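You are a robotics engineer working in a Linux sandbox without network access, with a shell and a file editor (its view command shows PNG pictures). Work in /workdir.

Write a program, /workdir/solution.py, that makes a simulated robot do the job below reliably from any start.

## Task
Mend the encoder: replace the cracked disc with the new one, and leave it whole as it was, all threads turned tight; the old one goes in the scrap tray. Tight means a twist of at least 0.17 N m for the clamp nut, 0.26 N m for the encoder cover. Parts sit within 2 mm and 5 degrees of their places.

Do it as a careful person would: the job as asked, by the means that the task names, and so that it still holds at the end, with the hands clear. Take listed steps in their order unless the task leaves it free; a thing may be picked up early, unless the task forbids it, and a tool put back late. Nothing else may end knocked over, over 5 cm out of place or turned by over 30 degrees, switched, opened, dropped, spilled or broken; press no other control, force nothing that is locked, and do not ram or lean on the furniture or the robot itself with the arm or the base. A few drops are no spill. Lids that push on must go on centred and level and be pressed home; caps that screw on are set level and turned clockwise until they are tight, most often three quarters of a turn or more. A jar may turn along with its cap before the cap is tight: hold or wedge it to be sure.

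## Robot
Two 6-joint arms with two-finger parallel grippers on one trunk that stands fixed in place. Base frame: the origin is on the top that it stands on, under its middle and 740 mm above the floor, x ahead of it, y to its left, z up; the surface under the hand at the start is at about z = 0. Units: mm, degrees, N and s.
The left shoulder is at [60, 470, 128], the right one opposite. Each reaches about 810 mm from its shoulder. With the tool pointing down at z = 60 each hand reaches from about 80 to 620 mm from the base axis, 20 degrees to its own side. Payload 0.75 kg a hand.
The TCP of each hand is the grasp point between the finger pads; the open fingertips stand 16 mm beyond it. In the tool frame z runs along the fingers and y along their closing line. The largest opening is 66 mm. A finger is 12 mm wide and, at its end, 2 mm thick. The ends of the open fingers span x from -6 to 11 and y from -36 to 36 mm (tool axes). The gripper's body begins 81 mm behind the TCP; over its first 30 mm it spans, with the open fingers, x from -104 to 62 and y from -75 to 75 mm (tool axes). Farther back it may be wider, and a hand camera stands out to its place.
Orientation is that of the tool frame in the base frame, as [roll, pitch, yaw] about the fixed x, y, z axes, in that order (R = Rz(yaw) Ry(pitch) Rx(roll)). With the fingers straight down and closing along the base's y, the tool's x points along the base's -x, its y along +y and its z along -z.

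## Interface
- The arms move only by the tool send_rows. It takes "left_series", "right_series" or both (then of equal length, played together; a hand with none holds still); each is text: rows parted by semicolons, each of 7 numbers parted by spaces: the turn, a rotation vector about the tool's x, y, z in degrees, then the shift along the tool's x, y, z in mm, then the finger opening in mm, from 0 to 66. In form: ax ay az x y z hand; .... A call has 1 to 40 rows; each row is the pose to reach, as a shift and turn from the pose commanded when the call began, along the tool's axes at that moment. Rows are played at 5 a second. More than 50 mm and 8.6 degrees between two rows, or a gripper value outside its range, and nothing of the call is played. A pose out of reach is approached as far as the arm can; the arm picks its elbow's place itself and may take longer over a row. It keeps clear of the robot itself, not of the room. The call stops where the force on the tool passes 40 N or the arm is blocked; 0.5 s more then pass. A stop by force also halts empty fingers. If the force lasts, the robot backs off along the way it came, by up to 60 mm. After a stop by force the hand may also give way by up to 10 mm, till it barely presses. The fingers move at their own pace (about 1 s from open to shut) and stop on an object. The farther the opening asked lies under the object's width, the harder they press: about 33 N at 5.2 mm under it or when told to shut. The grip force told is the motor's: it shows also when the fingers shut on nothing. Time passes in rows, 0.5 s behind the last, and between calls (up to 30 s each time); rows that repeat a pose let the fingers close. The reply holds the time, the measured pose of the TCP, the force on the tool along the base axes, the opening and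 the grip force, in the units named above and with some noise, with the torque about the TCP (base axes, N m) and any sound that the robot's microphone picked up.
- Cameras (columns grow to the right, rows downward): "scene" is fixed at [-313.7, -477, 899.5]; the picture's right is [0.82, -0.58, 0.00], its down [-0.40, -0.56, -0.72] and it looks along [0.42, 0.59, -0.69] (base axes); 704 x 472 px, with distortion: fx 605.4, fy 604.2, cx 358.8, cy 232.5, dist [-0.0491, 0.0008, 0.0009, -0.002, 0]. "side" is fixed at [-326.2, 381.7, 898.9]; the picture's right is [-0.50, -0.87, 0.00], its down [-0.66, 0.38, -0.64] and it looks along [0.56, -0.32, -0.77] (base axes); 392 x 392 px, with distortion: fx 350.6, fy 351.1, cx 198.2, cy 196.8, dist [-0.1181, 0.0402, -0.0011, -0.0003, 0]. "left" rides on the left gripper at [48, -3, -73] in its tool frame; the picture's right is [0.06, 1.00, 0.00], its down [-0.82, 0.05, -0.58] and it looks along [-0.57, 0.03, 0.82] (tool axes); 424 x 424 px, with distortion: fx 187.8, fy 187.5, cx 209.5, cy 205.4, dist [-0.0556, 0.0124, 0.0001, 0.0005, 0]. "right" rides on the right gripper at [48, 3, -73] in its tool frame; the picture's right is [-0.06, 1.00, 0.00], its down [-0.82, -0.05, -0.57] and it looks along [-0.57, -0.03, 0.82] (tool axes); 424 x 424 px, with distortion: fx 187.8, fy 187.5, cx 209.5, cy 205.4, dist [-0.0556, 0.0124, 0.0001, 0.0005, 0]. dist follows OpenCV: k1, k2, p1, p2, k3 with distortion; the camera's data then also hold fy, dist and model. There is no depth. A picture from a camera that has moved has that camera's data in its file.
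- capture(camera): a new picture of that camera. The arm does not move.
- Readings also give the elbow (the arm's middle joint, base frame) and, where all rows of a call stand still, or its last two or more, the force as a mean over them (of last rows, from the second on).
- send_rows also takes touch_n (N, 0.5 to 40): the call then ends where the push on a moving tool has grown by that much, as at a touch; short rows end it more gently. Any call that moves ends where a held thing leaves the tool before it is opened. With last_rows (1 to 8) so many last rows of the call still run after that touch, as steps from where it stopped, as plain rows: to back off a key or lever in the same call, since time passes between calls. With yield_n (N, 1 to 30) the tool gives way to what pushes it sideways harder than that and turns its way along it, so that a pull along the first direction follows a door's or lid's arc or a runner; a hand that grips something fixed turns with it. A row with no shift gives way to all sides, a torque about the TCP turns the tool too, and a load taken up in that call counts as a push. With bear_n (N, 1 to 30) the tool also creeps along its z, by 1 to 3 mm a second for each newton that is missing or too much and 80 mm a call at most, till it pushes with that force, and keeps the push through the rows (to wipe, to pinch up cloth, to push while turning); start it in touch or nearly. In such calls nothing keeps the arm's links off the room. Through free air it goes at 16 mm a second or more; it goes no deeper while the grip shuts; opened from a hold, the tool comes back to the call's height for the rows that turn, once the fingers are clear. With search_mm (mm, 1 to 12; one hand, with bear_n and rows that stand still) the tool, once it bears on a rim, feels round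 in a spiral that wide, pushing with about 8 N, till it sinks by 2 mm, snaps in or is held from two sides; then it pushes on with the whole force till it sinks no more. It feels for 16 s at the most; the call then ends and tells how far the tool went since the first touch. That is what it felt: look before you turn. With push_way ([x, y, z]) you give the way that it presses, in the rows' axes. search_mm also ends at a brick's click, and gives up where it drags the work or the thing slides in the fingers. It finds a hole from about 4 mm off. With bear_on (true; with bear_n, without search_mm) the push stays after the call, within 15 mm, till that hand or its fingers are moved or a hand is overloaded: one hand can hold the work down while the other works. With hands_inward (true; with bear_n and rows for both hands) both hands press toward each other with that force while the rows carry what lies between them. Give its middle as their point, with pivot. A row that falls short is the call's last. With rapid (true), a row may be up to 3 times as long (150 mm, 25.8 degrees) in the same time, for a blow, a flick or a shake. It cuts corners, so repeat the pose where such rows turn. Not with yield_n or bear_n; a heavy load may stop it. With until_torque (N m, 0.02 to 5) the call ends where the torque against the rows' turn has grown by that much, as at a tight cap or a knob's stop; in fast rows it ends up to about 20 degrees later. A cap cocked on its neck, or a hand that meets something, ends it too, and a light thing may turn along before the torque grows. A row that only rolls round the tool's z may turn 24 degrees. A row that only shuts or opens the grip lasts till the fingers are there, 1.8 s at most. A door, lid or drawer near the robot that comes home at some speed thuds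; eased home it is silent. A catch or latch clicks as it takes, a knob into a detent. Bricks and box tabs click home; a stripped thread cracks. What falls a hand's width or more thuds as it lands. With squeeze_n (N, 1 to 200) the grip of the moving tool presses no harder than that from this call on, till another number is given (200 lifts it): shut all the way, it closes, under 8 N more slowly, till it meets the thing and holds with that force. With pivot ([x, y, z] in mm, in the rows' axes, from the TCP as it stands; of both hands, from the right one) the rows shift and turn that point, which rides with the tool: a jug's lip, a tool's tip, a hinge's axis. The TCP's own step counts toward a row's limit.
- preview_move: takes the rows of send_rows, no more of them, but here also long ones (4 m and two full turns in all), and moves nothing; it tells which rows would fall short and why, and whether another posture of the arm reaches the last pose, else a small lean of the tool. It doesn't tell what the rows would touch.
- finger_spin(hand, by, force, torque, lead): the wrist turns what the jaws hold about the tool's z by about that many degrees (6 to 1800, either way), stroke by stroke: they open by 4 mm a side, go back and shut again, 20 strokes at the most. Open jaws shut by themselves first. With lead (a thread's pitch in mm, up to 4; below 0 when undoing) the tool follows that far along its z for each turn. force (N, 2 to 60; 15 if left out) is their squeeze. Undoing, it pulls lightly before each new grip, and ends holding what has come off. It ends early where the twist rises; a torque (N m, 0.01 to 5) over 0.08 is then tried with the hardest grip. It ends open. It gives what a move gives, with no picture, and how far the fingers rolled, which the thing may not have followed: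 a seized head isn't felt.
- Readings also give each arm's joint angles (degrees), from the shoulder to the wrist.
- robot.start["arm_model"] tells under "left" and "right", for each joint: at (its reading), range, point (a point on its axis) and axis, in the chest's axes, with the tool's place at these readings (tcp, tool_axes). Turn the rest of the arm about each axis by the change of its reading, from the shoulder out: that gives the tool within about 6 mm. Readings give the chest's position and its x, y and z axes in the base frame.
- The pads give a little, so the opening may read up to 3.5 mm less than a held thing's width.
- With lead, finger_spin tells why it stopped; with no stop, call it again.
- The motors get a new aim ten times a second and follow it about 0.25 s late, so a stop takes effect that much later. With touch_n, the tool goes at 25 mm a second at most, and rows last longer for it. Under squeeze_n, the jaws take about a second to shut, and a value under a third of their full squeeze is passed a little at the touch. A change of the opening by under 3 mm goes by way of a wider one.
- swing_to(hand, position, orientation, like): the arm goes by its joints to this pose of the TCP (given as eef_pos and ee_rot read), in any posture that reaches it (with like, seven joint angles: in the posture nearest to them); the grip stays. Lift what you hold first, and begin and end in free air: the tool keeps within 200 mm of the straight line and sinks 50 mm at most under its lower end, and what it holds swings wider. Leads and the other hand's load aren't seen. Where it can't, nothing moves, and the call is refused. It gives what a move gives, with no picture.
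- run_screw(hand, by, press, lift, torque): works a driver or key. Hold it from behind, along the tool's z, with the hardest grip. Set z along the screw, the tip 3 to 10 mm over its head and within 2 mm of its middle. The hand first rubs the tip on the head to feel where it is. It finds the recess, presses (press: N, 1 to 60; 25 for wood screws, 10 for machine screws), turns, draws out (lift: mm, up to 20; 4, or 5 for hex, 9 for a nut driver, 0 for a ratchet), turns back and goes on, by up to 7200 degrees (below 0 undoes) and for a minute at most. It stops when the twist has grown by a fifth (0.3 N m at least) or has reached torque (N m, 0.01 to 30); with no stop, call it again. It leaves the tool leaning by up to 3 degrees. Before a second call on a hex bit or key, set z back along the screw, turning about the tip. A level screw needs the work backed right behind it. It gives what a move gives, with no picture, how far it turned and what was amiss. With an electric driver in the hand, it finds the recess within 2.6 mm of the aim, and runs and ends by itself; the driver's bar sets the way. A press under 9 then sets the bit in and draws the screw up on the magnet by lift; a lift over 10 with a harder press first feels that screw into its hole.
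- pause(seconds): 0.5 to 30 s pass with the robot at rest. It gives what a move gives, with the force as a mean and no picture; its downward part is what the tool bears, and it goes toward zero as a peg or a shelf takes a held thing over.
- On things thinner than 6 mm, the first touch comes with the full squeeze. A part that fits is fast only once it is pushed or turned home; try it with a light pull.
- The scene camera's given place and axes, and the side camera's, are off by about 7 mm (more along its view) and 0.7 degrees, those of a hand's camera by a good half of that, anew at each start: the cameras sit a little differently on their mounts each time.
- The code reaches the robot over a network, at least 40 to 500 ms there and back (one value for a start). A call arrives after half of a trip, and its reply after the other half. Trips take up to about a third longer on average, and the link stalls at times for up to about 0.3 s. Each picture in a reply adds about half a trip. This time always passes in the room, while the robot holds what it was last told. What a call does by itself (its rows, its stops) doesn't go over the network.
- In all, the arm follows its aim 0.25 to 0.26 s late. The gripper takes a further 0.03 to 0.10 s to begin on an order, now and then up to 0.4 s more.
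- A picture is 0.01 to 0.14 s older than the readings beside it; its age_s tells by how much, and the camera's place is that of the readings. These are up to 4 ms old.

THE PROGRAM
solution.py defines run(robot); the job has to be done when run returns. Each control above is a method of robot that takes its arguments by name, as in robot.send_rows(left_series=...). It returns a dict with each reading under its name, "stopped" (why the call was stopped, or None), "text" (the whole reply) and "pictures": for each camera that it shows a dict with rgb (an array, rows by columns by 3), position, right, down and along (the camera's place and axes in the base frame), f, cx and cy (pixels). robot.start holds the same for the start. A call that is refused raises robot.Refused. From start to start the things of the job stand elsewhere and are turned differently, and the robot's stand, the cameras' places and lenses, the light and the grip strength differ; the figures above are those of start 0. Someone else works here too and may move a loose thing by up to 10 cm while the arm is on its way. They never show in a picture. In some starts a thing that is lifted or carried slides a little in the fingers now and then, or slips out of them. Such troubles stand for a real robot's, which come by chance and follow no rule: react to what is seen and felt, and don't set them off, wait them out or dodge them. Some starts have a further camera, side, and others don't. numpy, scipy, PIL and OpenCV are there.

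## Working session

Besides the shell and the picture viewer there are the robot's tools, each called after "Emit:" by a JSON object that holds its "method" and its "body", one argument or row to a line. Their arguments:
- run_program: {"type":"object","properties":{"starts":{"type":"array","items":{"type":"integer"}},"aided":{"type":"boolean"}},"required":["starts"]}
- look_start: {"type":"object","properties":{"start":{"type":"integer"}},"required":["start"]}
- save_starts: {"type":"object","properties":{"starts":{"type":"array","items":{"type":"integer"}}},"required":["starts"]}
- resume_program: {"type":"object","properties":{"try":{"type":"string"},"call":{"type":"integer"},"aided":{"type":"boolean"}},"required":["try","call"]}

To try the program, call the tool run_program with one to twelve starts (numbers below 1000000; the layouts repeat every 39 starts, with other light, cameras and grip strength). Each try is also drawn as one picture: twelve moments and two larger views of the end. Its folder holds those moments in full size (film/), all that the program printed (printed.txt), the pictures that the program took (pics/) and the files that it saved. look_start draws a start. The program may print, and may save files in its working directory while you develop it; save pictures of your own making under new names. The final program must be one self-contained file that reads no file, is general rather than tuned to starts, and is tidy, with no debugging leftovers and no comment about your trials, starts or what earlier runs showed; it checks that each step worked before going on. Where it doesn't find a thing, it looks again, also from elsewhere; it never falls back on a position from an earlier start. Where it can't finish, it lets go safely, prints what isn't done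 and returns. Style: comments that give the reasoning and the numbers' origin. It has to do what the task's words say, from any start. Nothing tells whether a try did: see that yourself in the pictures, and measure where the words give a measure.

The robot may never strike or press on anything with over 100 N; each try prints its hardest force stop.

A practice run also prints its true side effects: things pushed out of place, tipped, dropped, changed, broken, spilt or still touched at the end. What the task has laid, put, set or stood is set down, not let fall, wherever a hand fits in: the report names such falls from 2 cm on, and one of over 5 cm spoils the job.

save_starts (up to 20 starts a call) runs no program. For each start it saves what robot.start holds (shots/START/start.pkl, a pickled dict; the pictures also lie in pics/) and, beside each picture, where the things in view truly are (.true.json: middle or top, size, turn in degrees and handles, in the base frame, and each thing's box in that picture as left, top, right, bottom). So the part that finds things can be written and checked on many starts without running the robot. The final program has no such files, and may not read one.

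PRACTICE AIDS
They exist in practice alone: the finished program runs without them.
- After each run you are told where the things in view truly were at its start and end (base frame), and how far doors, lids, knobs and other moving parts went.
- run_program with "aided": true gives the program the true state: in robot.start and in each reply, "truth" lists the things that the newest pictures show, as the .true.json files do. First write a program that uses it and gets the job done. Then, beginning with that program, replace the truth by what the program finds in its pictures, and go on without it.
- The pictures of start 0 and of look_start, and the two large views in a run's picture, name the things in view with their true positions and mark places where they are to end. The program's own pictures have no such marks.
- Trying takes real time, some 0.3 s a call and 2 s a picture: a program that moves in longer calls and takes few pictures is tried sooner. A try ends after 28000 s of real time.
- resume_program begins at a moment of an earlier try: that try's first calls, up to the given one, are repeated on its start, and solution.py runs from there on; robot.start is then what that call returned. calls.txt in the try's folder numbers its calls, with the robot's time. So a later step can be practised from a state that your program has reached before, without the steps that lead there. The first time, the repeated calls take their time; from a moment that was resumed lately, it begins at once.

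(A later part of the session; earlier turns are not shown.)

```bash
cd /workdir; cat src/6_scene.py
```

```text
# ------------------------------------------------------------------- scene

# Places (radius, bearing) round the arm's base from which the hand camera sees
# all the table that the arm reaches; the fingertips pass over the leaflet.
LOOKOUTS = (180, -45), (180, -100), (320, -80), (440, -72)
LOOKOUT_HEIGHT = 295
HOVER = 45  # over a grip, the fingertips then clear the part by 20 mm or more
GOOD_MATCH = 0.5  # true fits have 0.7 or more of their outline on edges, false ones 0.3
FAIR_MATCH = 0.38  # enough where the place is known, or a nearer look will decide
SURE_MATCH = 0.85  # no other pose need be tried


def hand_points(opening):
    """Points on the fingers, the rail, the motor and the camera, in tool axes."""
    fingers = [(x, side * (opening / 2 + bulge), z) for side in (-1, 1)
               for z, bulge, *edges in ((15.5, 2, -2, 8), (0, 10, -8, 11), (-20, 17, -15, 15),
                                        (-40, 25, -22, 19), (-60, 32, -28, 23)) for x in edges]
    rail = [(x, y, -81) for x in (-30, 30) for y in range(-75, 76, 25)]
    motor = [(x, y, z) for x in (-104, -80, -55) for y in (-25, 0, 25) for z in (-81, -135)]
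    camera = [(x, y, -58) for x in (40, 62) for y in (-22, 0, 22)]
    return np.array(fingers + rail + motor + camera, float)


def nominal_hold(part):
    """A part's pose in tool axes. What is to be turned lies on the wrist's axis."""
    return shift(0 if part.threaded else PAD_MIDDLE, 0, part.grip) @ FLIP


def swung(part, hold, angle):
    """The hold, with the part swung round the line between the pads."""
    waist = pose(apply(hold, (0, 0, part.waist)))
    return waist @ turn(y=angle) @ inv(waist) @ hold


def swing_of(hold):
    return np.degrees(np.arctan2(-hold[0, 2], -hold[2, 2]))


class Scene:
    """Where things are, and the looking that keeps this true."""

    def __init__(self, arm):
        self.arm = arm
        self.stand = None    # the encoder as the arm was calibrated on it
        self.encoder = None  # the encoder as last seen from close by
        self.leaflet = self.tray = self.carrier = self.bare = None
        self.fitted = {part: part.seat for part in (OLD_DISC, NUT, COVER)}  # heights
        self.lying = {}      # the poses of loose parts
        self.gripped = None  # the held part's pose in tool axes when the fingers shut,
        self.in_hand = None  # and as last seen

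    @property
    def table(self):
        return self.stand[2, 3]

    def over(self, place, height, roll=0):
        return self.arm.facing(shift(*place, height), roll) @ FLIP

    def lookouts(self, roll=0):
        return [self.over(self.arm.base + radius * rotation((0, 0, bearing))[:2, 0],
                          LOOKOUT_HEIGHT, roll) for radius, bearing in LOOKOUTS]

    def look_from(self, tool):
        self.arm.travel(tool)
        return self.arm.look()

    def survey(self):
        """Find the encoder, calibrate the arm on it, and map the table."""
        arm, views, sightings = self.arm, [], []

        def sight(tool):
            view = self.look_from(tool)
            views.append(view)
            _, place = peaks(ring_votes(view, CLOSED_ENCODER, 0), 1)[0]
            # The plate is square, so a quarter turn of guesses covers all.
            guesses = [shift(*place) @ turn(z=angle) for angle in (0, -36, -18, 18, 36)]
            frame, match = locate(view, CLOSED_ENCODER, guesses, (10, 10, 20),
                                  (30, 30, 30, 5, 5, 30))
            if match > 0.6:
                sightings.append((view.joints, inv(view.pose) @ frame))

        for roll in 0, 40, -40:
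            if not sightings:
                for tool in self.lookouts(roll):
                    sight(tool)
        if not sightings:
            raise Trouble("the encoder is not to be seen")
        # Close views from three sides tell the wrist's offsets apart.
        place = arm.calibrate(sightings)[:2, 3]
        for roll in 90, -30, -150:
            sight(self.over(place, TRAVEL_HEIGHT, roll))
        self.stand = self.encoder = arm.calibrate(sightings)
        for view in views:
            view.pose = arm.forward(view.joints + arm.offsets)[0] @ arm.mount
        views = views[:-3]
        self.leaflet = find_leaflet(views, self.table)
        self.tray = find_colour(views, is_red, self.table + 14, 62)
        self.carrier = find_colour(views, is_blue, self.table + 6, 38)
        self.bare = bare_table(views, self.table)
        frame, match = max((self.spot(view, NEW_DISC) for view in views), key=lambda fit: fit[1])
        if match > FAIR_MATCH:
            self.lying[NEW_DISC] = frame

    def in_front(self, but=None):
        """The round things that may hide others, with their poses."""
        things = [(part.shape, self.encoder @ shift(z=z))
                  for part, z in self.fitted.items() if part is not but]
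        if self.arm.holding not in (None, but, *self.fitted):
            things.append((self.arm.holding.shape, self.arm.tool @ self.in_hand))
        return things

    def see_encoder(self, view):
        expected = pose(self.encoder[:3, 3], self.stand[:3, :3])
        hiding = self.in_front() + [(BOARD, self.encoder)]
        frame, match = locate(view, HOUSING, [expected], (6, 6, 6), (3, 3, 3, 0.4, 0.4, 1),
                              covered_by=hiding)
        if match < GOOD_MATCH:
            raise Trouble("the encoder doesn't show clearly")
        # Parts that sit on the axis show 0.5 mm beyond it, as seen from the camera.
        self.encoder = shift(*-0.5 * self.arm.tool[:3, 0]) @ frame

    def measure_height(self, view, part, least=GOOD_MATCH):
        """Measure how high a part sits on the encoder's axis; False if it doesn't show."""
        self.see_encoder(view)
        frame, match = locate(view, part.shape, [self.encoder @ shift(z=self.fitted[part])],
                              (1.5, 1.5, 8), (0.4, 0.4, 5, 0.5, 0.5, 0.01))
        if match > least:
            self.fitted[part] = (inv(self.encoder) @ frame)[2, 3]
        return match > least

    def see_fitted(self, view, part):
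        """A fitted part's pose. If glare hides it, the housing and its last height tell."""
        self.measure_height(view, part, FAIR_MATCH)
        return self.encoder @ shift(z=self.fitted[part])

    def see_held(self, view):
        """Measure the held part's pose, for it may have slid; False if it doesn't show."""
        part, tool = self.arm.holding, self.arm.tool
        # The pads centre it and square it across their closing line, tool y. It can
        # only slide toward their tips, and swing round the place where they press.
        changes = [(slide, swing) for slide in np.arange(0, part.height - part.grip + TIP, 9)
                   for swing in (0, -8, 8, -16, 16, -24, 24, -32, 32)[:5 if slide else 9]]
        if abs(swing_of(self.gripped)) > 30:  # too little of its outline shows to tell them apart
            del changes[1:]
        fits = []
        for slide, swing in changes:
            guess = tool @ shift(z=slide) @ swung(part, self.gripped, swing)
            frame, match = locate(view, part.shape, [guess], (5, 2, 7),
                                  (3, 1, 3, 1, 3 if swing else 1, 0.01), tool[:3, :3])
            # A round part looks much alike either way, so a change must fit clearly better.
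            fits.append((match - 0.08 * bool(swing) - abs(swing) / 400 - slide / 200, frame))
        match, frame = max(fits, key=lambda fit: fit[0])
        if match > FAIR_MATCH:
            self.in_hand = inv(tool) @ frame
        return match > FAIR_MATCH

    def held_loosely(self):
        """Whether the part has slid too far for the fingers to press it home."""
        slid = apply(self.in_hand - self.gripped, (0, 0, self.arm.holding.waist))
        return norm(slid) > 6 or abs(swing_of(self.in_hand)) > 22

    def fit_lying(self, view, part, frame, span):
        """Fit a loose part within `span` of this pose; returns the pose and its match."""
        on_side = 45 < tilt(frame) < 135
        guesses, doubt = [frame], (1, 1, 12 if on_side else 0.01)
        if not part.threaded:  # a disc may lean on something by 15 degrees
            doubt = 8, 8, 0.01
            guesses += [shift(*frame[:2, 3], self.table + 6) @ turn(z=angle) @ turn(x=11)
                        @ turn(z=-angle) for angle in range(0, 360, 60)]
        hiding = self.in_front() + [(HOUSING, self.encoder), (ARM_FOOT, shift(*self.arm.base))]
        frame, match = locate(view, replace(part.shape, plain=part.threaded), guesses,
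                              (span, span, 8), (span + 4, span + 4, 4, *doubt), covered_by=hiding)
        taken = [(at[:2, 3], other.radius) for other, at in self.lying.items() if other is not part]
        taken.append((self.encoder[:2, 3], 64))
        middle = part.middle(frame)
        if (any(norm(middle[:2] - place) < radius for place, radius in taken)
                or sample(view.open, view.project(middle)) < 0.5  # a sliver fits anything
                or looks_warm(view, part, frame) != part.warm):
            return frame, 0.0
        # Of so many poses on its side, one may fit fairly well by chance.
        return frame, match - 0.1 * on_side

    def best_fit(self, view, part, known, places, span):
        """The best fit of a part, in its known pose or lying anyhow near these places."""
        fits = [(None, 0.0)]
        if known is not None:
            frame, match = self.fit_lying(view, part, known, 6)
            if match > SURE_MATCH:
                return frame, match
            # From above, only its bore tells which end of the nut is up: a change
            # of mind needs a clearly better fit.
            fits.append((frame, match + 0.06 * (match > GOOD_MATCH)))
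        fits += [self.fit_lying(view, part, frame, span)
                 for place in places for frame in part.resting_poses(place, self.table)]
        return max(fits, key=lambda fit: fit[1])

    def see_lying(self, view, part):
        known = self.lying[part]
        frame, match = self.best_fit(view, part, known, [part.middle(known)[:2]], 6)
        if match < GOOD_MATCH:
            raise Trouble(f"the {part.name} is no longer where it was")
        self.lying[part] = frame
        if tilt(inv(known) @ frame) > 25:
            raise Misjudged(f"the {part.name} doesn't lie as it seemed to")
        return frame

    def spot(self, view, part, known=None):
        """The best fit of a part anywhere on the table in this view."""
        votes = ring_votes(view, part.shape, self.table)
        votes[self.off_table()] = -1
        for other, frame in self.lying.items():
            if other is not part:
                votes[norm(GRID - frame[:2, 3], axis=2) < other.radius] = -1
        places = [place for vote, place in peaks(votes, 3) if vote > 0.1]
        # The rings of a toppled part vote for a place up to 2/3 of its radius off.
        return self.best_fit(view, part, known, places, 0.65 * part.radius if part.rests else 6)

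    def lose(self, part):
        """Give a part up for missing from the encoder; the search for it begins there."""
        self.lying[part] = self.encoder @ shift(z=self.fitted.pop(part))

    def back_on_axis(self, view, part):
        """Whether a part that slipped over the encoder has slid back onto it."""
        self.fitted[part] = part.loose
        if not self.measure_height(view, part):
            del self.fitted[part]
        return part in self.fitted

    def find(self, part):
        """Look for a loose part where it last was, and then all over the table."""
        def leads():
            if part in self.lying:
                yield self.lying.pop(part)
            for tool in self.lookouts(0) + self.lookouts(50) + self.lookouts(-50):
                frame, match = self.spot(self.look_from(tool), part)
                if match > FAIR_MATCH:
                    yield frame

        for lead in leads():
            # From up here the nut is 20 pixels wide; at the second look a fair fit has to do.
            for roll, least in (0, GOOD_MATCH), (40, FAIR_MATCH):
                view = self.look_from(self.arm.overhead(self.over(lead[:2, 3], 0, roll)))
                if norm(lead[:2, 3] - self.encoder[:2, 3]) < 50 and self.back_on_axis(view, part):
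                    return
                frame, match = self.spot(view, part, lead)
                if match > least:
                    self.lying[part] = frame
                    return
                if match > FAIR_MATCH:
                    lead = frame
        raise Trouble(f"the {part.name} is not to be seen")

    def find_tray(self):
        """Look at the tray past the old disc, until it shows where it is expected."""
        def leads():
            for _ in range(2):
                if self.tray is not None:
                    yield self.tray
            for bearing in -75, -90, -62:
                yield self.arm.base + 560 * rotation((0, 0, bearing))[:2, 0]
                if self.tray is not None:
                    yield self.tray

        for place in leads():
            # The camera sees freely along the fingers; leaning out, they reach.
            view = self.look_from(self.over(place, self.table) @ turn(y=-30) @ shift(-40, 0, -210))
            if self.arm.holding:
                view.mask(self.arm.holding.shape, self.arm.tool @ self.in_hand)
            else:
                view.mask(OLD_DISC.shape, self.lying[OLD_DISC])
            self.tray = find_colour([view], is_red, self.table + 14, 62)
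            if self.tray is not None and norm(self.tray - place) < 25:
                return
        raise Trouble("the scrap tray is not to be seen")

    def off_table(self):
        """The map's cells under the leaflet, the robot, and the encoder with its brass gland."""
        cells = np.dstack([GRID, np.full(GRID.shape[:2], self.table)])
        taken = self.from_leaflet(cells) < 0
        for place, radius in (self.encoder[:2, 3], 64), ((0, 0), 50), (self.arm.base, 80):
            taken |= norm(GRID - place, axis=2) < radius
        return taken

    def from_leaflet(self, points):
        """How far points are from the leaflet's face; below 0 inside it."""
        if self.leaflet is None:
            return np.full(points.shape[:-1], np.inf)
        x, y, z = np.moveaxis(apply(inv(self.leaflet), points), -1, 0)
        # Its middle is only roughly known along its foot, hence the extra width.
        return np.maximum(0.9 * (0.5 * z - x), abs(y) - LEAFLET_WIDTH / 2 - 40)

    def obstacles(self, but):
        """Upright cylinders round all that stands about: place, radius, top."""
        things = [((0, 0), 50, 60), ((0, 0), 28, 600),                # the robot's mast
                  (self.arm.base, 105, 12), (self.arm.base, 55, 130),  # the arm's foot
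                  (self.encoder[:2, 3], 64, 35), (self.encoder[:2, 3], 50, 54),  # gland, body
                  (self.encoder[:2, 3], 35, 71), (self.encoder[:2, 3], 13, 111)]  # disc, nut
        if self.carrier is not None:
            things += [(self.carrier, 39, 6), (self.carrier, 11, 22)]  # plate and peg
        if self.tray is not None and but is not OLD_DISC:
            things.append((self.tray, 82, 24))
        return things + [(frame[:2, 3], part.radius, part.height)
                         for part, frame in self.lying.items() if part is not but]

    def clearance(self, tool, part):
        """The least gap between the hand and other things than this part."""
        local = hand_points(part.opening if self.arm.holding else self.arm.opening)
        points = apply(tool, local)
        gaps = [np.maximum(norm(points[:, :2] - place, axis=1) - radius,
                           points[:, 2] - self.table - top)
                for place, radius, top in self.obstacles(part)]
        gaps.append((abs(apply(inv(self.encoder), points)) - (PLATE, PLATE, 6)).max(1))
        # Only the fingertips are meant to come near the table, whose height is 2 mm unsure.
        over_table = points[:, 2] - self.table + np.where(local[:, 2] < 0, -8, 2)
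        return np.min(gaps + [self.from_leaflet(points), np.where(over_table < 0, over_table, 99)])

    def free_places(self, part):
        """Places for a part on bare table, with room round it, near ones first."""
        free = self.bare & ~self.off_table()
        for place, radius, _ in self.obstacles(part) + [(self.encoder[:2, 3], 88, 6)]:  # the plate
            free &= norm(GRID - place, axis=2) > radius
        room = cv2.distanceTransform(np.uint8(free), cv2.DIST_L2, 5) * CELL - part.radius
        # Nearer its base or its mast the arm is in its own way; 25 mm of room
        # is ample for the fingers and the map's errors.
        reach, way = norm(GRID - self.arm.base, axis=2), GRID - self.encoder[:2, 3]
        handy = (reach > 190) & (reach < 480) & (norm(GRID, axis=2) > 125) & (room > 10)
        score = (np.minimum(room, 25) + 0.1 * np.minimum(norm(GRID, axis=2), 190)
                 + 0.1 * np.minimum(reach, 230) - 0.04 * norm(way, axis=2))
        # A part that falls tumbles on the way it was going. That should be neither
        # toward the table's edge, behind the robot, nor out of the arm's reach.
        score += EDGE * (np.minimum(way[..., 0], 30) - np.maximum(reach - 340, 0))
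        return [place for value, place in peaks(np.where(handy, score, -np.inf), 12)
                if np.isfinite(value)]
```

```bash
cd /workdir; cat src/7_job.py | head -420
```

```text
# --------------------------------------------------------------------- job

STROKE = 300      # of the wrist's 350 degrees
TRAY_REACH = 566  # the tool still points down there when a disc is over the rim


def raised(tool, by):
    """The tool drawn back along its fingers."""
    return tool @ shift(z=-by)


class Job:
    def __init__(self, robot):
        self.robot = robot
        self.arm = Arm(robot)
        self.scene = Scene(self.arm)
        self.last_roll = 0      # the roll of the wrist that was chosen last,
        self.failed_rolls = []  # and what that was at each mishap of the present step

    def tool_for(self, frame, roll, hold):
        """The tool's pose for a part at `frame` that is held as in `hold`."""
        # The part is round, so the tool may go round its axis, to the nearest to upright.
        upright = self.scene.over(frame[:2, 3], 0, roll)
        return untwisted(frame, upright @ hold) @ inv(hold)

    def best_roll(self, part, frame, *holds):
        """A roll of the wrist that keeps the hand clear in these holds; None if none does."""
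        tools = {roll: [self.tool_for(frame, roll, hold) for hold in holds]
                 for roll in range(-160, 161, 10)}
        gaps = {roll: min(self.scene.clearance(tool, part) for tool in tools[roll])
                for roll in tools}

        def cost(roll):
            # A gap of 12 mm is ample. Beyond that, the less roll the better, and
            # the more nearly level the two fingertips are.
            failures = sum(abs(roll - failed) < 25 for failed in self.failed_rolls)
            return (abs(roll) / 30 + 5 * failures - min(gaps[roll], 12)
                    + 20 * abs(tools[roll][0][2, 1]))

        for roll in sorted(tools, key=cost):
            if gaps[roll] > 0 and all(abs(tool[2, 1]) < 0.28  # the sine of 16 degrees
                                      and self.arm.reaches(raised(tool, HOVER), tool)
                                      for tool in tools[roll]):
                self.last_roll = roll
                return roll
        return None

    def surround(self, part, roll, hold, see):
        """Bring the open fingers round a part, which `see` finds in a view."""
        arm = self.arm
        for _ in range(4):
            frame = see(arm.look(), part)
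            goal = self.tool_for(frame, roll, hold)
            miss = (inv(goal) @ arm.tool)[:3, 3]
            if norm(miss) < 8:
                if tilt(frame) > 45:
                    # By a toppled part the tips may stand on the table already. Within
                    # 5 mm of it, they go no lower than they have felt their way.
                    room = (apply(goal, hand_points(arm.opening))[:, 2].min()
                            - part.shape.lowest(frame))
                    goal[2, 3] += np.clip(arm.tool[2, 3] + 1 - goal[2, 3], 0, max(0, 5 - room))
                return arm.move(goal, within=1.2)
            if norm(miss[:2]) > 3:  # line up above it first
                arm.move(raised(arm.tool, max(0, HOVER + miss[2])))
                arm.move(raised(goal, HOVER), within=2)
            arm.lower(goal)
            if arm.tool[2, 3] - goal[2, 3] > 6:
                raise Trouble(f"the fingers met something on their way to the {part.name}")
        raise Trouble(f"the hand doesn't settle round the {part.name}")

    def surround_fitted(self, part, roll):
        arm, scene = self.arm, self.scene
        goal = self.tool_for(scene.encoder @ shift(z=scene.fitted[part]), roll, nominal_hold(part))
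        arm.open(part.opening)
        if norm(goal[:3, 3] - arm.tool[:3, 3]) > 8:
            arm.travel(raised(goal, HOVER))
        elif abs(roll - arm.roll_now) > 8:
            arm.roll(roll - arm.roll_now)
        self.surround(part, roll, nominal_hold(part), scene.see_fitted)

    def grip_fitted(self, part):
        try:
            self.arm.close_on(part)
        except Trouble:
            self.scene.lose(part)
            raise

    def lift(self, part, hold):
        """Draw the gripped part straight up, and see how it is held."""
        arm, scene = self.arm, self.scene
        clear = part.entry + 10 - scene.fitted[part] if part in scene.fitted else 25
        scene.in_hand = scene.gripped = hold
        scene.lying[part] = arm.tool @ scene.in_hand
        scene.fitted.pop(part, None)
        if arm.go(shift(z=clear) @ arm.tool, pace=8):
            raise Trouble(f"the {part.name} caught on something")
        arm.move(arm.overhead(arm.tool))
        scene.see_held(arm.look())

    def unscrew(self, part):
        """Turn a part off its thread, and end holding it."""
        arm, scene = self.arm, self.scene
        rise = part.pitch * STROKE / 360
        for _ in range(int((part.loose - part.seat) / rise) + 5):
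            self.surround_fitted(part, -STROKE / 2)
            self.grip_fitted(part)
            arm.roll(STROKE, rise)
            scene.fitted[part] = min(scene.fitted[part] + rise, part.loose)
            if scene.fitted[part] > part.loose - 1:
                # The arm is soft: on a thread that still holds, this is a light pull.
                before = arm.tool
                arm.go(raised(before, 5), pace=4)
                if arm.tool[2, 3] - before[2, 3] > 2:
                    return
                arm.go(raised(arm.tool, -4), pace=4)
        raise Trouble(f"the {part.name} doesn't come off its thread")

    def pick_up(self, part, holds):
        """Take a part from the table, in the first of these holds that has room."""
        arm, scene = self.arm, self.scene
        for hold in holds:
            roll = self.best_roll(part, scene.lying[part], hold)
            if roll is not None:
                arm.travel(raised(self.tool_for(scene.lying[part], roll, hold), HOVER))
                self.surround(part, roll, hold, scene.see_lying)
                arm.close_on(part)
                return self.lift(part, hold)
        self.drag(part)
        raise Trouble(f"the {part.name} had to be drawn into the open")

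    def drag(self, part):
        """Draw a part 40 mm toward a free place, with the shut fingertips pressed on its rim."""
        arm, scene = self.arm, self.scene
        frame = scene.lying[part]
        radius, *ends = max(part.shape.solids)
        rim = np.array([apply(frame @ turn(z=angle), (radius - 4, 0, z))
                        for z in ends for angle in range(0, 360, 15)])
        ways = sorted((place - frame[:2, 3] for place in scene.free_places(part)), key=norm)
        arm.open(0)
        for way, lean in product(unit(np.array(ways[:4])), (0, 12, -12, 24, -24)):
            # A high point on the leading side, so that the part is pulled and not pushed.
            point = shift(*rim[(rim @ (*way, 3)).argmax()])
            hold = shift(PAD_MIDDLE, 0, TIP) @ turn(y=lean) @ FLIP
            roll = self.best_roll(part, point, hold)
            if roll is not None:
                break
        else:
            raise Trouble(f"the hand can't get at the {part.name}")
        tool = self.tool_for(point, roll, hold)
        arm.open(part.opening)
        arm.travel(raised(tool, HOVER))
        tool = shift(*(scene.see_lying(arm.look(), part) - frame)[:3, 3]) @ tool
        arm.open(0)
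        arm.move(raised(tool, 12), within=1.5)
        arm.lower(tool, beyond=5)
        arm.go(raised(arm.tool, -1.5))  # the soft arm makes about 8 N of that
        arm.go(shift(*40 * way) @ arm.tool, pace=4, bear_n=6)
        arm.go(raised(arm.tool, HOVER), pace=15)
        scene.lying[part] = shift(*40 * way) @ scene.lying[part]

    def turn_up(self, part):
        """Turn a toppled part back: the hand leans one way to take it, the other to set it down."""
        # Where it lies low it is gripped near the tips, for these must stay off the table.
        waist = apply(self.scene.lying[part], (0, 0, part.waist))[2] - self.scene.table
        out = shift(PAD_MIDDLE, 0, np.clip(17 - waist, 0, 9))
        # Beyond these swings the cover's skirt is in the way, or the nut can't be laid down.
        most = 90 if part is COVER else 135
        self.pick_up(part, [out @ swung(part, nominal_hold(part), way * swing)
                            for swing in range(30, most + 1, 15) for way in (-1, 1)])
        self.set_aside(part)

    def gather(self, part):
        """Take a loose part by its usual grip. If it has toppled, stand it up first."""
        # A leaning disc needs a leaning hand, or else one that grips it askew.
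        holds = [swung(part, nominal_hold(part), swing) for swing in (0, -7, 7, -14, 14)]
        for _ in range(6):
            try:
                if tilt(self.scene.lying[part]) < 45:
                    return self.pick_up(part, holds)
                self.turn_up(part)
            except Misjudged:
                self.back_off()  # and plan anew, by the close look
                self.arm.open(part.opening)
        raise Trouble(f"the {part.name} doesn't come to stand upright")

    def fetch(self, part):
        """Get a part into the hand, from the encoder or from the table."""
        arm, scene = self.arm, self.scene
        if arm.holding is part:
            return
        if part not in scene.fitted:
            arm.open(part.opening)
            scene.find(part)
        if part not in scene.fitted:  # the search may have found it back on the axis
            return self.gather(part)
        if part.threaded:
            self.unscrew(part)
        else:
            self.surround_fitted(part, 0)
            self.grip_fitted(part)
        self.lift(part, nominal_hold(part))

    def let_go(self, part):
        """Open, and draw back far enough to see the part whole."""
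        self.arm.open(part.opening)
        self.arm.go(raised(self.arm.tool, HOVER), pace=15)

    def set_down(self, part, frame, roll, rest=0):
        """Lower the held part till it stands at this pose, or `rest` degrees short of it."""
        arm, scene = self.arm, self.scene
        floor = part.shape.lowest(frame)

        def goal():
            tool = self.tool_for(frame, roll, swung(part, scene.in_hand, -rest))
            return shift(z=floor - part.shape.lowest(tool @ scene.in_hand)) @ tool

        arm.travel(shift(z=HOVER) @ goal())
        scene.see_held(arm.look())
        arm.move(shift(z=HOVER) @ goal(), within=3)
        arm.lower(goal(), beyond=15)  # the table's height is known to 6 mm or so
        if arm.tool[2, 3] - goal()[2, 3] > 10:
            scene.see_held(arm.look())
        if arm.tool[2, 3] - goal()[2, 3] > 10:
            scene.bare &= norm(GRID - frame[:2, 3], axis=2) > part.radius
            raise Trouble(f"something lies where the {part.name} was to go")
        standing = arm.tool @ scene.in_hand
        scene.lying[part] = standing if abs(rest) > 45 else shift(*standing[:2, 3], floor)
        self.let_go(part)
        scene.see_lying(arm.look(), part)

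    def set_aside(self, part):
        """Set the held part on a free place, as nearly upright as the hand can lean."""
        scene = self.scene
        swing = swing_of(scene.in_hand)
        way, places = np.sign(swing), scene.free_places(part)
        # The cover rights itself from up to 58 degrees, the nut from 30. Failing that, the
        # nut is laid on its side, so that the hand can take it again from the other side.
        # The last resort is to let go of the part as it hangs.
        most = min(abs(swing), 40 if part is COVER else 16)
        sideways = [90, 105] * (part is NUT)
        for rest in [*np.arange(0, most + 1, 8), *sideways, abs(swing)]:
            holds = [swung(part, scene.in_hand, -way * rest)]
            if rest in sideways:
                holds.append(swung(part, scene.in_hand, -swing - way * 40))
            # If the tips stand out below the part, it is they that meet the table.
            tips = apply(inv(holds[0]), FINGER)[:, 2].min()
            for place in places:
                frame = shift(*place, scene.table - min(tips, 0))
                roll = self.best_roll(part, frame, *holds)
                if roll is not None:
                    return self.set_down(part, frame, roll, way * rest)
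        raise Trouble(f"there is no room for the {part.name}")

    def put_on(self, part):
        """Bring the held part over the encoder's axis, slide it down and let go."""
        arm, scene = self.arm, self.scene
        roll = STROKE / 2 if part.threaded else 0

        def tool_at(height):
            return self.tool_for(scene.encoder @ shift(z=height), roll, scene.in_hand)

        def see_foot():
            """Where the part's foot is on the encoder, with both seen in one picture."""
            view = arm.look()
            scene.see_encoder(view)
            seen = scene.see_held(view)
            return (inv(scene.encoder) @ arm.tool @ scene.in_hand)[:3, 3], seen

        def slid_on():
            # On the shaft's tip the nut stands 4 mm too high, and would fall off.
            foot, _ = see_foot()
            return foot[2] < part.loose + 2.2 and norm(foot[:2]) < 2

        if scene.held_loosely():
            raise Trouble(f"the {part.name} has slid in the fingers")
        arm.travel(tool_at(part.entry + HOVER))
        for gap, within in (HOVER, 4), (15, 2), (5, 0.8):
            for _ in range(4):
                arm.move(tool_at(part.entry + gap), within)
                foot, seen = see_foot()
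                if scene.held_loosely():
                    raise Trouble(f"the {part.name} has slid in the fingers")
                if seen and norm(foot[:2]) < within + 0.3:
                    break
            if norm(foot[:2]) > within + 2 or not seen:
                raise Trouble(f"the {part.name} doesn't line up with the encoder")
        arm.lower(tool_at(part.loose), beyond=5)
        if not slid_on():  # it stands on an edge, or jams
            arm.feel_down()
            if not slid_on():
                raise Trouble(f"the {part.name} didn't slide on")
        scene.fitted[part] = part.loose
        del scene.lying[part]
        arm.open(part.opening)

    def screw_home(self, part):
        """Run a part down its thread until it meets its seat."""
        arm, scene = self.arm, self.scene
        sink, binding = part.pitch * STROKE / 360, 0
        for _ in range(int((part.loose - part.seat) / sink) + 6):
            self.surround_fitted(part, STROKE / 2)
            self.grip_fitted(part)
            # Aiming 3 mm too low pushes with 7 N, so that the thread catches.
            push = 3 if scene.fitted[part] > part.loose - 1.5 else 0
            reply = arm.roll(-STROKE, -sink - push, until_torque=0.15)
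            # Running free, thread and wrist together show 0.12 N m at most.
            resisted = reply["stopped"] or reply["left_moment"][2] > 0.18
            if resisted and scene.fitted[part] - sink < part.seat + 0.8:
                return
            scene.fitted[part] = max(scene.fitted[part] - sink, part.seat)
            binding = binding + 1 if resisted else 0
            if binding > 1:
                break
        self.unscrew(part)
        self.lift(part, nominal_hold(part))
        raise Trouble(f"the {part.name} doesn't run down its thread")

    def tighten(self, part):
        """Turn a seated part on in small steps; returns the twist reached (N m)."""
        arm = self.arm

        def step():
            return arm.roll(-4, rest=3)["left_moment"][2]

        # The wrist's friction shows as a torque too: measure it with open fingers.
        self.surround_fitted(part, 90)
        friction = np.mean([step() for _ in range(4)][1:])
        self.grip_fitted(part)
        # Single readings scatter by 0.04 N m, hence the mean of three. The aim is half
        # as much again as the mark; the pads creep on the nut, so that takes many steps.
        twists, reached = [], 0.0
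        while len(twists) < 20 and reached < 1.5 * part.tight:
            twists.append(step() - friction)
            reached = max(reached, sum(twists[-3:]) / 3)
        return reached

    # The steps. Each can be begun again after a mishap.

    def get_ready(self):
        arm = self.arm
        park_right_arm(self.robot)
        arm.move(shift(z=max(0, LOOKOUT_HEIGHT - arm.tool[2, 3])) @ arm.tool)
        for tool in self.scene.lookouts():
            arm.travel(tool)
            if arm.find_mount():
                return self.scene.survey()
        raise Trouble("the hand camera doesn't show the fingers")

    def take_off(self, part):
        self.fetch(part)
        self.set_aside(part)

    def scrap(self, part):
        arm, scene = self.arm, self.scene
        self.fetch(part)
        scene.find_tray()
        # The disc has 22 mm of room or more each way, so it may stop 15 mm short
        # of the tray's middle. Beyond that, the tool leans out to reach.
        out = scene.tray - arm.base
        place = scene.tray - unit(out) * np.clip(norm(out) - TRAY_REACH, 0, 15)
        for lean in 0, 8, 16, 24:
            frame = (shift(*place, scene.table + 4 + part.radius * np.sin(np.radians(lean)))
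                     @ turn(*lean * np.cross((*unit(out), 0), (0, 0, 1))))
            roll = self.best_roll(part, frame, scene.in_hand)
            if roll is not None:
                break
        else:
            raise Trouble("the hand can't get into the tray")
        self.set_down(part, frame, roll)
        # The tray is loose too. Within 35 mm of its middle, the disc is inside the rim.
        scene.find_tray()
        if norm(scene.lying[part][:2, 3] - scene.tray) > 35:
            raise Trouble(f"the {part.name} isn't in the tray")

    def fit(self, part):
        arm, scene = self.arm, self.scene
        if part not in scene.fitted:
            self.fetch(part)
            self.put_on(part)
        if part.threaded:
            self.screw_home(part)
            twist = self.tighten(part)
            print(f"The {part.name} is turned to {twist:.2f} N m.")
            if twist < part.tight:
                raise Trouble(f"the {part.name} isn't tight")
        # With the open fingers still round the part, its height shows to 0.5 mm.
        arm.open(part.opening)
        for _ in range(4):
            if scene.measure_height(arm.look(), part, FAIR_MATCH):
                break
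            arm.roll(-np.copysign(70, arm.roll_now))  # glare goes with the way of looking
        else:
            scene.lose(part)
            raise Trouble(f"the {part.name} doesn't show on the encoder")
        if abs(scene.fitted[part] - part.seat) > 1.8:
            self.fetch(part)
            raise Trouble(f"the {part.name} wasn't on its seat")
        self.let_go(part)

    def back_off(self):
        """Get clear above the work; only a part that is off the encoder stays held."""
        arm = self.arm
        if arm.push > 12:  # a tip that bears on something would dig in as it opens
            arm.go(shift(z=4) @ arm.tool)
        if arm.holding is None or arm.holding in self.scene.fitted:
            arm.open(max(arm.opening, min(arm.width + 16, 66)))
        if arm.tool[2, 3] < TRAVEL_HEIGHT - 10:
            arm.go(shift(z=HOVER) @ arm.tool, pace=15)
            arm.go(arm.overhead(arm.tool))

    def attempt(self, step, *parts):
        """Try a step a few times, getting clear after each mishap; True if it worked."""
        self.failed_rolls = []
        for number in range(8):
            try:
                if number:
                    self.back_off()
                if self.arm.holding and (number % 2 == 0 or self.scene.held_loosely()):
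                    self.set_aside(self.arm.holding)  # a new grip may do better
                step(*parts)
```

```bash
cd /workdir; sed -n 420,460p src/7_job.py; cat src/1_geometry.py src/2_shapes.py
```

```text
                step(*parts)
                return True
            except (Trouble, self.robot.Refused) as trouble:
                print(f"Mishap: {trouble}.")
                self.failed_rolls.append(self.last_roll)
        return False

    def withdraw(self):
        """End with an empty hand, well above the work."""
        self.back_off()
        if self.arm.holding:
            self.set_aside(self.arm.holding)
        self.arm.travel(self.scene.lookouts()[0])


def run(robot):
    job = Job(robot)
    steps = [("find the things", job.get_ready),
             ("take off the cover", job.take_off, COVER),
             ("take off the clamp nut", job.take_off, NUT),
             ("scrap the old disc", job.scrap, OLD_DISC),
             ("fit the new disc", job.fit, NEW_DISC),
             ("screw on the clamp nut", job.fit, NUT),
             ("screw on the cover", job.fit, COVER)]
    while steps and job.attempt(*steps[0][1:]):
        del steps[0]
    if not job.attempt(job.withdraw):
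        steps.append(("get the hand clear",))
    print(f"Not done: {', '.join(step[0] for step in steps)}." if steps else "Done.")
"""Replace the cracked code disc of the angle encoder, with the left arm.

The cover and the clamp nut are unscrewed and set aside, the old disc goes into
the scrap tray, the new one onto the shaft, and nut and cover are screwed tight.

The arm's readings are millimetres and degrees off, and the bores forgive about
2 mm. So each step is steered by the hand camera: outlines of known size are
fitted to the edges in its pictures, which gives the pose of the encoder, of a
part on the table, and of a part between the fingers.

Lengths are in mm, angles in degrees, poses are 4 x 4 matrices in the base
frame. A part's own frame has its origin in the middle of its foot, z up.
"""
from dataclasses import dataclass, replace
from itertools import product

import cv2
import numpy as np
from numpy.linalg import inv, norm
from scipy.optimize import least_squares
from scipy.spatial.transform import Rotation


class Trouble(Exception):
    """A step did not come out as it should."""


class Misjudged(Trouble):
    """A close look shows that a part lies otherwise than it seemed to from afar."""


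# ---------------------------------------------------------------- geometry

def pose(place=(0, 0, 0), axes=np.eye(3)):
    result = np.eye(4)
    result[:3, :3], result[:3, 3] = axes, place
    return result


def rotation(vector):
    return Rotation.from_rotvec(vector, degrees=True).as_matrix()


def rotvec(axes):
    return Rotation.from_matrix(axes).as_rotvec(degrees=True)


def shift(x=0.0, y=0.0, z=0.0):
    return pose((x, y, z))


def turn(x=0.0, y=0.0, z=0.0):
    return pose(axes=rotation((x, y, z)))


def apply(frame, points):
    return np.asarray(points, float) @ frame[:3, :3].T + frame[:3, 3]


def unit(vectors):
    return vectors / np.maximum(norm(vectors, axis=-1, keepdims=True), 1e-9)


def heading(vector):
    return np.degrees(np.arctan2(vector[1], vector[0]))


def tilt(frame):
    """The angle between a frame's z and that of the frame it is given in."""
    return np.degrees(np.arccos(np.clip(frame[2, 2], -1, 1)))


def untwisted(frame, like):
    """A round part's frame, spun about its own z to lie closest to `like`."""
    between = frame[:3, :3].T @ like[:3, :3]
    return frame @ turn(z=heading([between[0, 0] + between[1, 1],
                                   between[1, 0] - between[0, 1]]))


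def read_pose(reply, hand):
    axes = Rotation.from_euler("xyz", reply[hand + "_ee_rot"], degrees=True)
    return pose(reply[hand + "_eef_pos"], axes.as_matrix())


def as_series(steps, opening):
    """Poses relative to the start of a call, as the text that the arm takes."""
    return ";".join(" ".join(f"{value:.3f}" for value in
                             (*rotvec(step[:3, :3]), *step[:3, 3], opening))
                    for step in steps)


# ------------------------------------------------------------------ shapes

# An edge is looked for in one of two layers of a picture: its brightness, or
# red less blue, in which the orange cover and the brass nut stand out.
LIGHT, WARM = 0, 1


@dataclass(frozen=True)
class Shape:
    """A thing's edges, and the cylinders of it that hide what lies behind.

    Each edge ends with its layer and a sign: +1 where the layer is higher on
    the inner side, -1 where it is lower, 0 where that depends on the light.
    """
    solids: tuple = ()  # radius, foot, top
    rings: tuple = ()   # radius, height, ...
    walls: tuple = ()   # radius, foot, top, ...: a cylinder's two sides as seen
    lines: tuple = ()   # one end, other end, outward direction, ...
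    plain: bool = False  # whether to leave out colour edges with the thing itself behind them

    def carrying(self, other, height):
        """This shape with a round one standing on its axis."""
        return Shape(
            self.solids + tuple((r, a + height, b + height) for r, a, b in other.solids),
            self.rings + tuple((r, z + height, *rest) for r, z, *rest in other.rings),
            self.walls + tuple((r, a + height, b + height, *rest)
                               for r, a, b, *rest in other.walls),
            self.lines)

    def lowest(self, frame):
        """The height of its lowest point at this pose."""
        return frame[2, 3] + min(z * frame[2, 2] - radius * norm(frame[2, :2])
                                 for radius, *ends in self.solids for z in ends)

    def hides(self, points, eye, margin):
        """Which lines of sight pass through the solids, grown by `margin`."""
        sight = eye - points
        rise = np.where(abs(sight[:, 2]) < 1e-6, 1e-6, sight[:, 2])
        nearest = -(points[:, :2] * sight[:, :2]).sum(1) / ((sight[:, :2] ** 2).sum(1) + 1e-9)
        hidden = np.zeros(len(points), bool)
        for radius, foot, top in self.solids:
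            ends = (np.array([[foot - margin], [top + margin]]) - points[:, 2]) / rise
            first, last = np.clip(np.sort(ends, 0), 0, 1)
            at = points + np.clip(nearest, first, last)[:, None] * sight
            hidden |= (last > first) & (norm(at[:, :2], axis=1) < radius + margin)
        return hidden

    def outline(self, eye, gap):
        """Points `gap` apart on the edges that `eye` sees.

        Columns: place (3), along the edge (3), outward (3), layer, sign.
        """
        rows = []

        def add(points, along, outward, *kind):
            rows.append(np.hstack([points] + [np.broadcast_to(v, (len(points), np.shape(v)[-1]))
                                              for v in (along, outward, kind)]))

        def add_line(a, b, outward, *kind):
            a, b = np.array(a, float), np.array(b, float)
            seen_length = norm(np.cross(b - a, unit(eye - a)))
            add(np.linspace(a, b, int(seen_length / gap) + 3)[1:-1], unit(b - a), outward, *kind)

        for radius, z, *kind in self.rings:
            angles = np.linspace(0, 2 * np.pi, max(16, int(2 * np.pi * radius / gap)), False)
            outward = np.c_[np.cos(angles), np.sin(angles), 0 * angles]
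            add(radius * outward + (0, 0, z), np.cross((0, 0, 1), outward), outward, *kind)
        for radius, foot, top, *kind in self.walls:
            if norm(eye[:2]) > 1.1 * radius:
                spread = np.degrees(np.arccos(radius / norm(eye[:2])))
                for angle in heading(eye) - spread, heading(eye) + spread:
                    outward = rotation((0, 0, angle))[:, 0]
                    add_line(radius * outward + (0, 0, foot), radius * outward + (0, 0, top),
                             outward, *kind)
        for line in self.lines:
            add_line(*line)
        edges = np.vstack(rows)
        if self.plain:
            beyond = edges[:, :3] + edges[:, 6:9] + 100 * unit(edges[:, :3] - eye)
            edges = edges[(edges[:, 9] != WARM) | ~self.hides(beyond, eye, -0.2)]
        return edges[~self.hides(edges[:, :3], eye, -0.2)]


# The sizes below are measured on the things themselves, from pictures taken
# all round them; the cover's 79 mm and the disc's 60 mm set the scale.
PLATE = 62.2  # half the side of the encoder's base plate
HOUSING = Shape(  # plate, black body with its lip, bright flange
    solids=((48.9, 5.7, 44.7), (49.9, 40, 44.7), (42.8, 44.7, 53.5)),
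    rings=((48.9, 5.7, LIGHT, -1), (49.9, 44.7, LIGHT, -1),
           (42.8, 44.7, LIGHT, 1), (42.8, 53.5, LIGHT, 1)),
    walls=((48.9, 5.7, 40, LIGHT, -1),),
    lines=tuple((*apply(turn(z=side), [(PLATE, -PLATE, 5.7), (PLATE, PLATE, 5.7), (1, 0, 0)]),
                 LIGHT, 1) for side in (0, 90, 180, 270)))
BOARD = Shape(solids=((35, 53.5, 63), (4, 63, 100)))  # cover's thread with the board, shaft
ARM_FOOT = Shape(solids=((104, 0, 10),))  # an eight-sided plate
COVER_SHAPE = Shape(  # skirt and knob
    solids=((39.5, 0, 25.8), (23.7, 25.8, 56)),
    rings=((39.5, 0.3, WARM, 1), (39.5, 25.8, WARM, 1), (23.7, 56, WARM, 1)),
    walls=((39.5, 0, 25.8, WARM, 1), (23.7, 25.8, 56, WARM, 1)))
NUT_SHAPE = Shape(  # knurled head on a narrow collar, and both ends of the bore
    solids=((7, 0, 8.2), (12, 8.2, 19)),
    rings=((12, 19, WARM, 1), (12, 8.2, WARM, 1), (4.55, 19, LIGHT, -1),
           (7, 0, WARM, 1), (4.55, 0, LIGHT, -1)),
    walls=((12, 8.2, 19, WARM, 1), (7, 0, 8.2, WARM, 1)))
NEW_DISC_SHAPE = Shape(  # white rim, both ends of the dark slits, hub and bore
    solids=((30, 0, 3), (10.5, 3, 16)),
    rings=((30, 3, LIGHT, 1), (28.8, 3, LIGHT, -1), (22.4, 3, LIGHT, 1),
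           (10.5, 16, LIGHT, 0), (4.5, 16, LIGHT, -1)))
OLD_DISC_SHAPE = Shape(  # the same, but brown round its grey hub
    solids=NEW_DISC_SHAPE.solids,
    rings=((30, 3, WARM, 0), (22.4, 3, WARM, 1), (10.5, 3, WARM, -1),
           (10.5, 16, LIGHT, 0), (4.5, 16, LIGHT, -1)))

# A finger's outline as its camera sees it, in tool axes, with y counted from
# the pad: up the front ridge, the two corners of the tip, up the back edge.
FINGER = np.array([(12.65, 12.0, -8.1), (8.0, 2.0, 15.6), (8.0, 0.1, 15.6),
                   (-1.7, 0.0, 15.1), (-18.2, 4.5, -28.9)])
TIP = 15.5  # how far the tips stand beyond the TCP
PAD_MIDDLE = 3.0  # the tips' middle lies this far off the roll axis, along x


def finger_corners(opening):
    return [(FINGER + (0, opening / 2, 0)) * (1, side, 1) for side in (1, -1)]


def finger_shape(opening):
    lines = []
    for corners in finger_corners(opening):
        inward = (0, -np.sign(corners[0, 1]), 0)
        lines += [(corners[0], corners[1], (1, 0, 0), LIGHT, -1),
                  (corners[2], corners[3], inward, LIGHT, -1),
                  (corners[3], corners[4], inward, LIGHT, -1)]
    return Shape(lines=tuple(lines))


@dataclass(frozen=True)
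class Part:
    name: str
    shape: Shape
    width: float        # across the place where it is gripped
    grip: float         # the TCP's height over its foot when it is gripped
    waist: float        # the height over its foot at which the pads then press
    seat: float         # its foot's height over the table when it is home
    entry: float        # its foot's height where it first meets shaft or thread
    loose: float        # its foot's height when it has slid on as far as it goes
    pitch: float = 0.0
    tight: float = 0.0  # N m, from the task
    warm: bool = True   # orange, brass or brown, as against white
    rests: tuple = ()   # the tilts at which it can lie when it has toppled

    @property
    def threaded(self):
        return self.pitch > 0

    @property
    def radius(self):
        return max(radius for radius, _, _ in self.shape.solids)

    @property
    def height(self):
        return max(top for _, _, top in self.shape.solids)

    @property
    def opening(self):
        """Leaves 8 mm of air a side, and keeps the tips within a disc's rim."""
        return min(self.width + 16, 66)

    def middle(self, frame):
        return apply(frame, (0, 0, self.height / 2))

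    def resting_poses(self, place, table):
        """The ways in which it can lie on the table with its middle at this place."""
        poses = []
        for angle in (0, *self.rests):
            # Bearings so close that its edges lie within 3 mm of one of them.
            count = max(1, int(self.radius * np.sin(np.radians(angle))))
            for bearing in np.arange(count) * 360 / count:
                frame = shift(*place) @ turn(z=bearing) @ turn(y=angle) @ shift(z=-self.height / 2)
                poses.append(shift(z=table - self.shape.lowest(frame)) @ frame)
        return poses


# The grips leave the tips 7 mm over the cover's shoulder, 3 mm over the nut's
# foot and 3 mm over a disc's face, so that they drag on nothing.
# Toppled, a part lies on its wide cylinder, on the edges of both, or on its head.
COVER = Part("cover", COVER_SHAPE, 47.4, 48.5, 44.5, 54, 62, 58.7,
             pitch=1.5, tight=0.26, rests=(90, 117.6, 180))
NUT = Part("clamp nut", NUT_SHAPE, 24, 18.5, 13.6, 84, 98, 91.7,
           pitch=1.25, tight=0.17, rests=(58.6, 90, 180))
OLD_DISC = Part("old disc", OLD_DISC_SHAPE, 21, 21.5, 11, 68, 98, 68)
NEW_DISC = Part("new disc", NEW_DISC_SHAPE, 21, 21.5, 11, 68, 98, 68, warm=False)
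CLOSED_ENCODER = HOUSING.carrying(COVER_SHAPE, COVER.seat)
```

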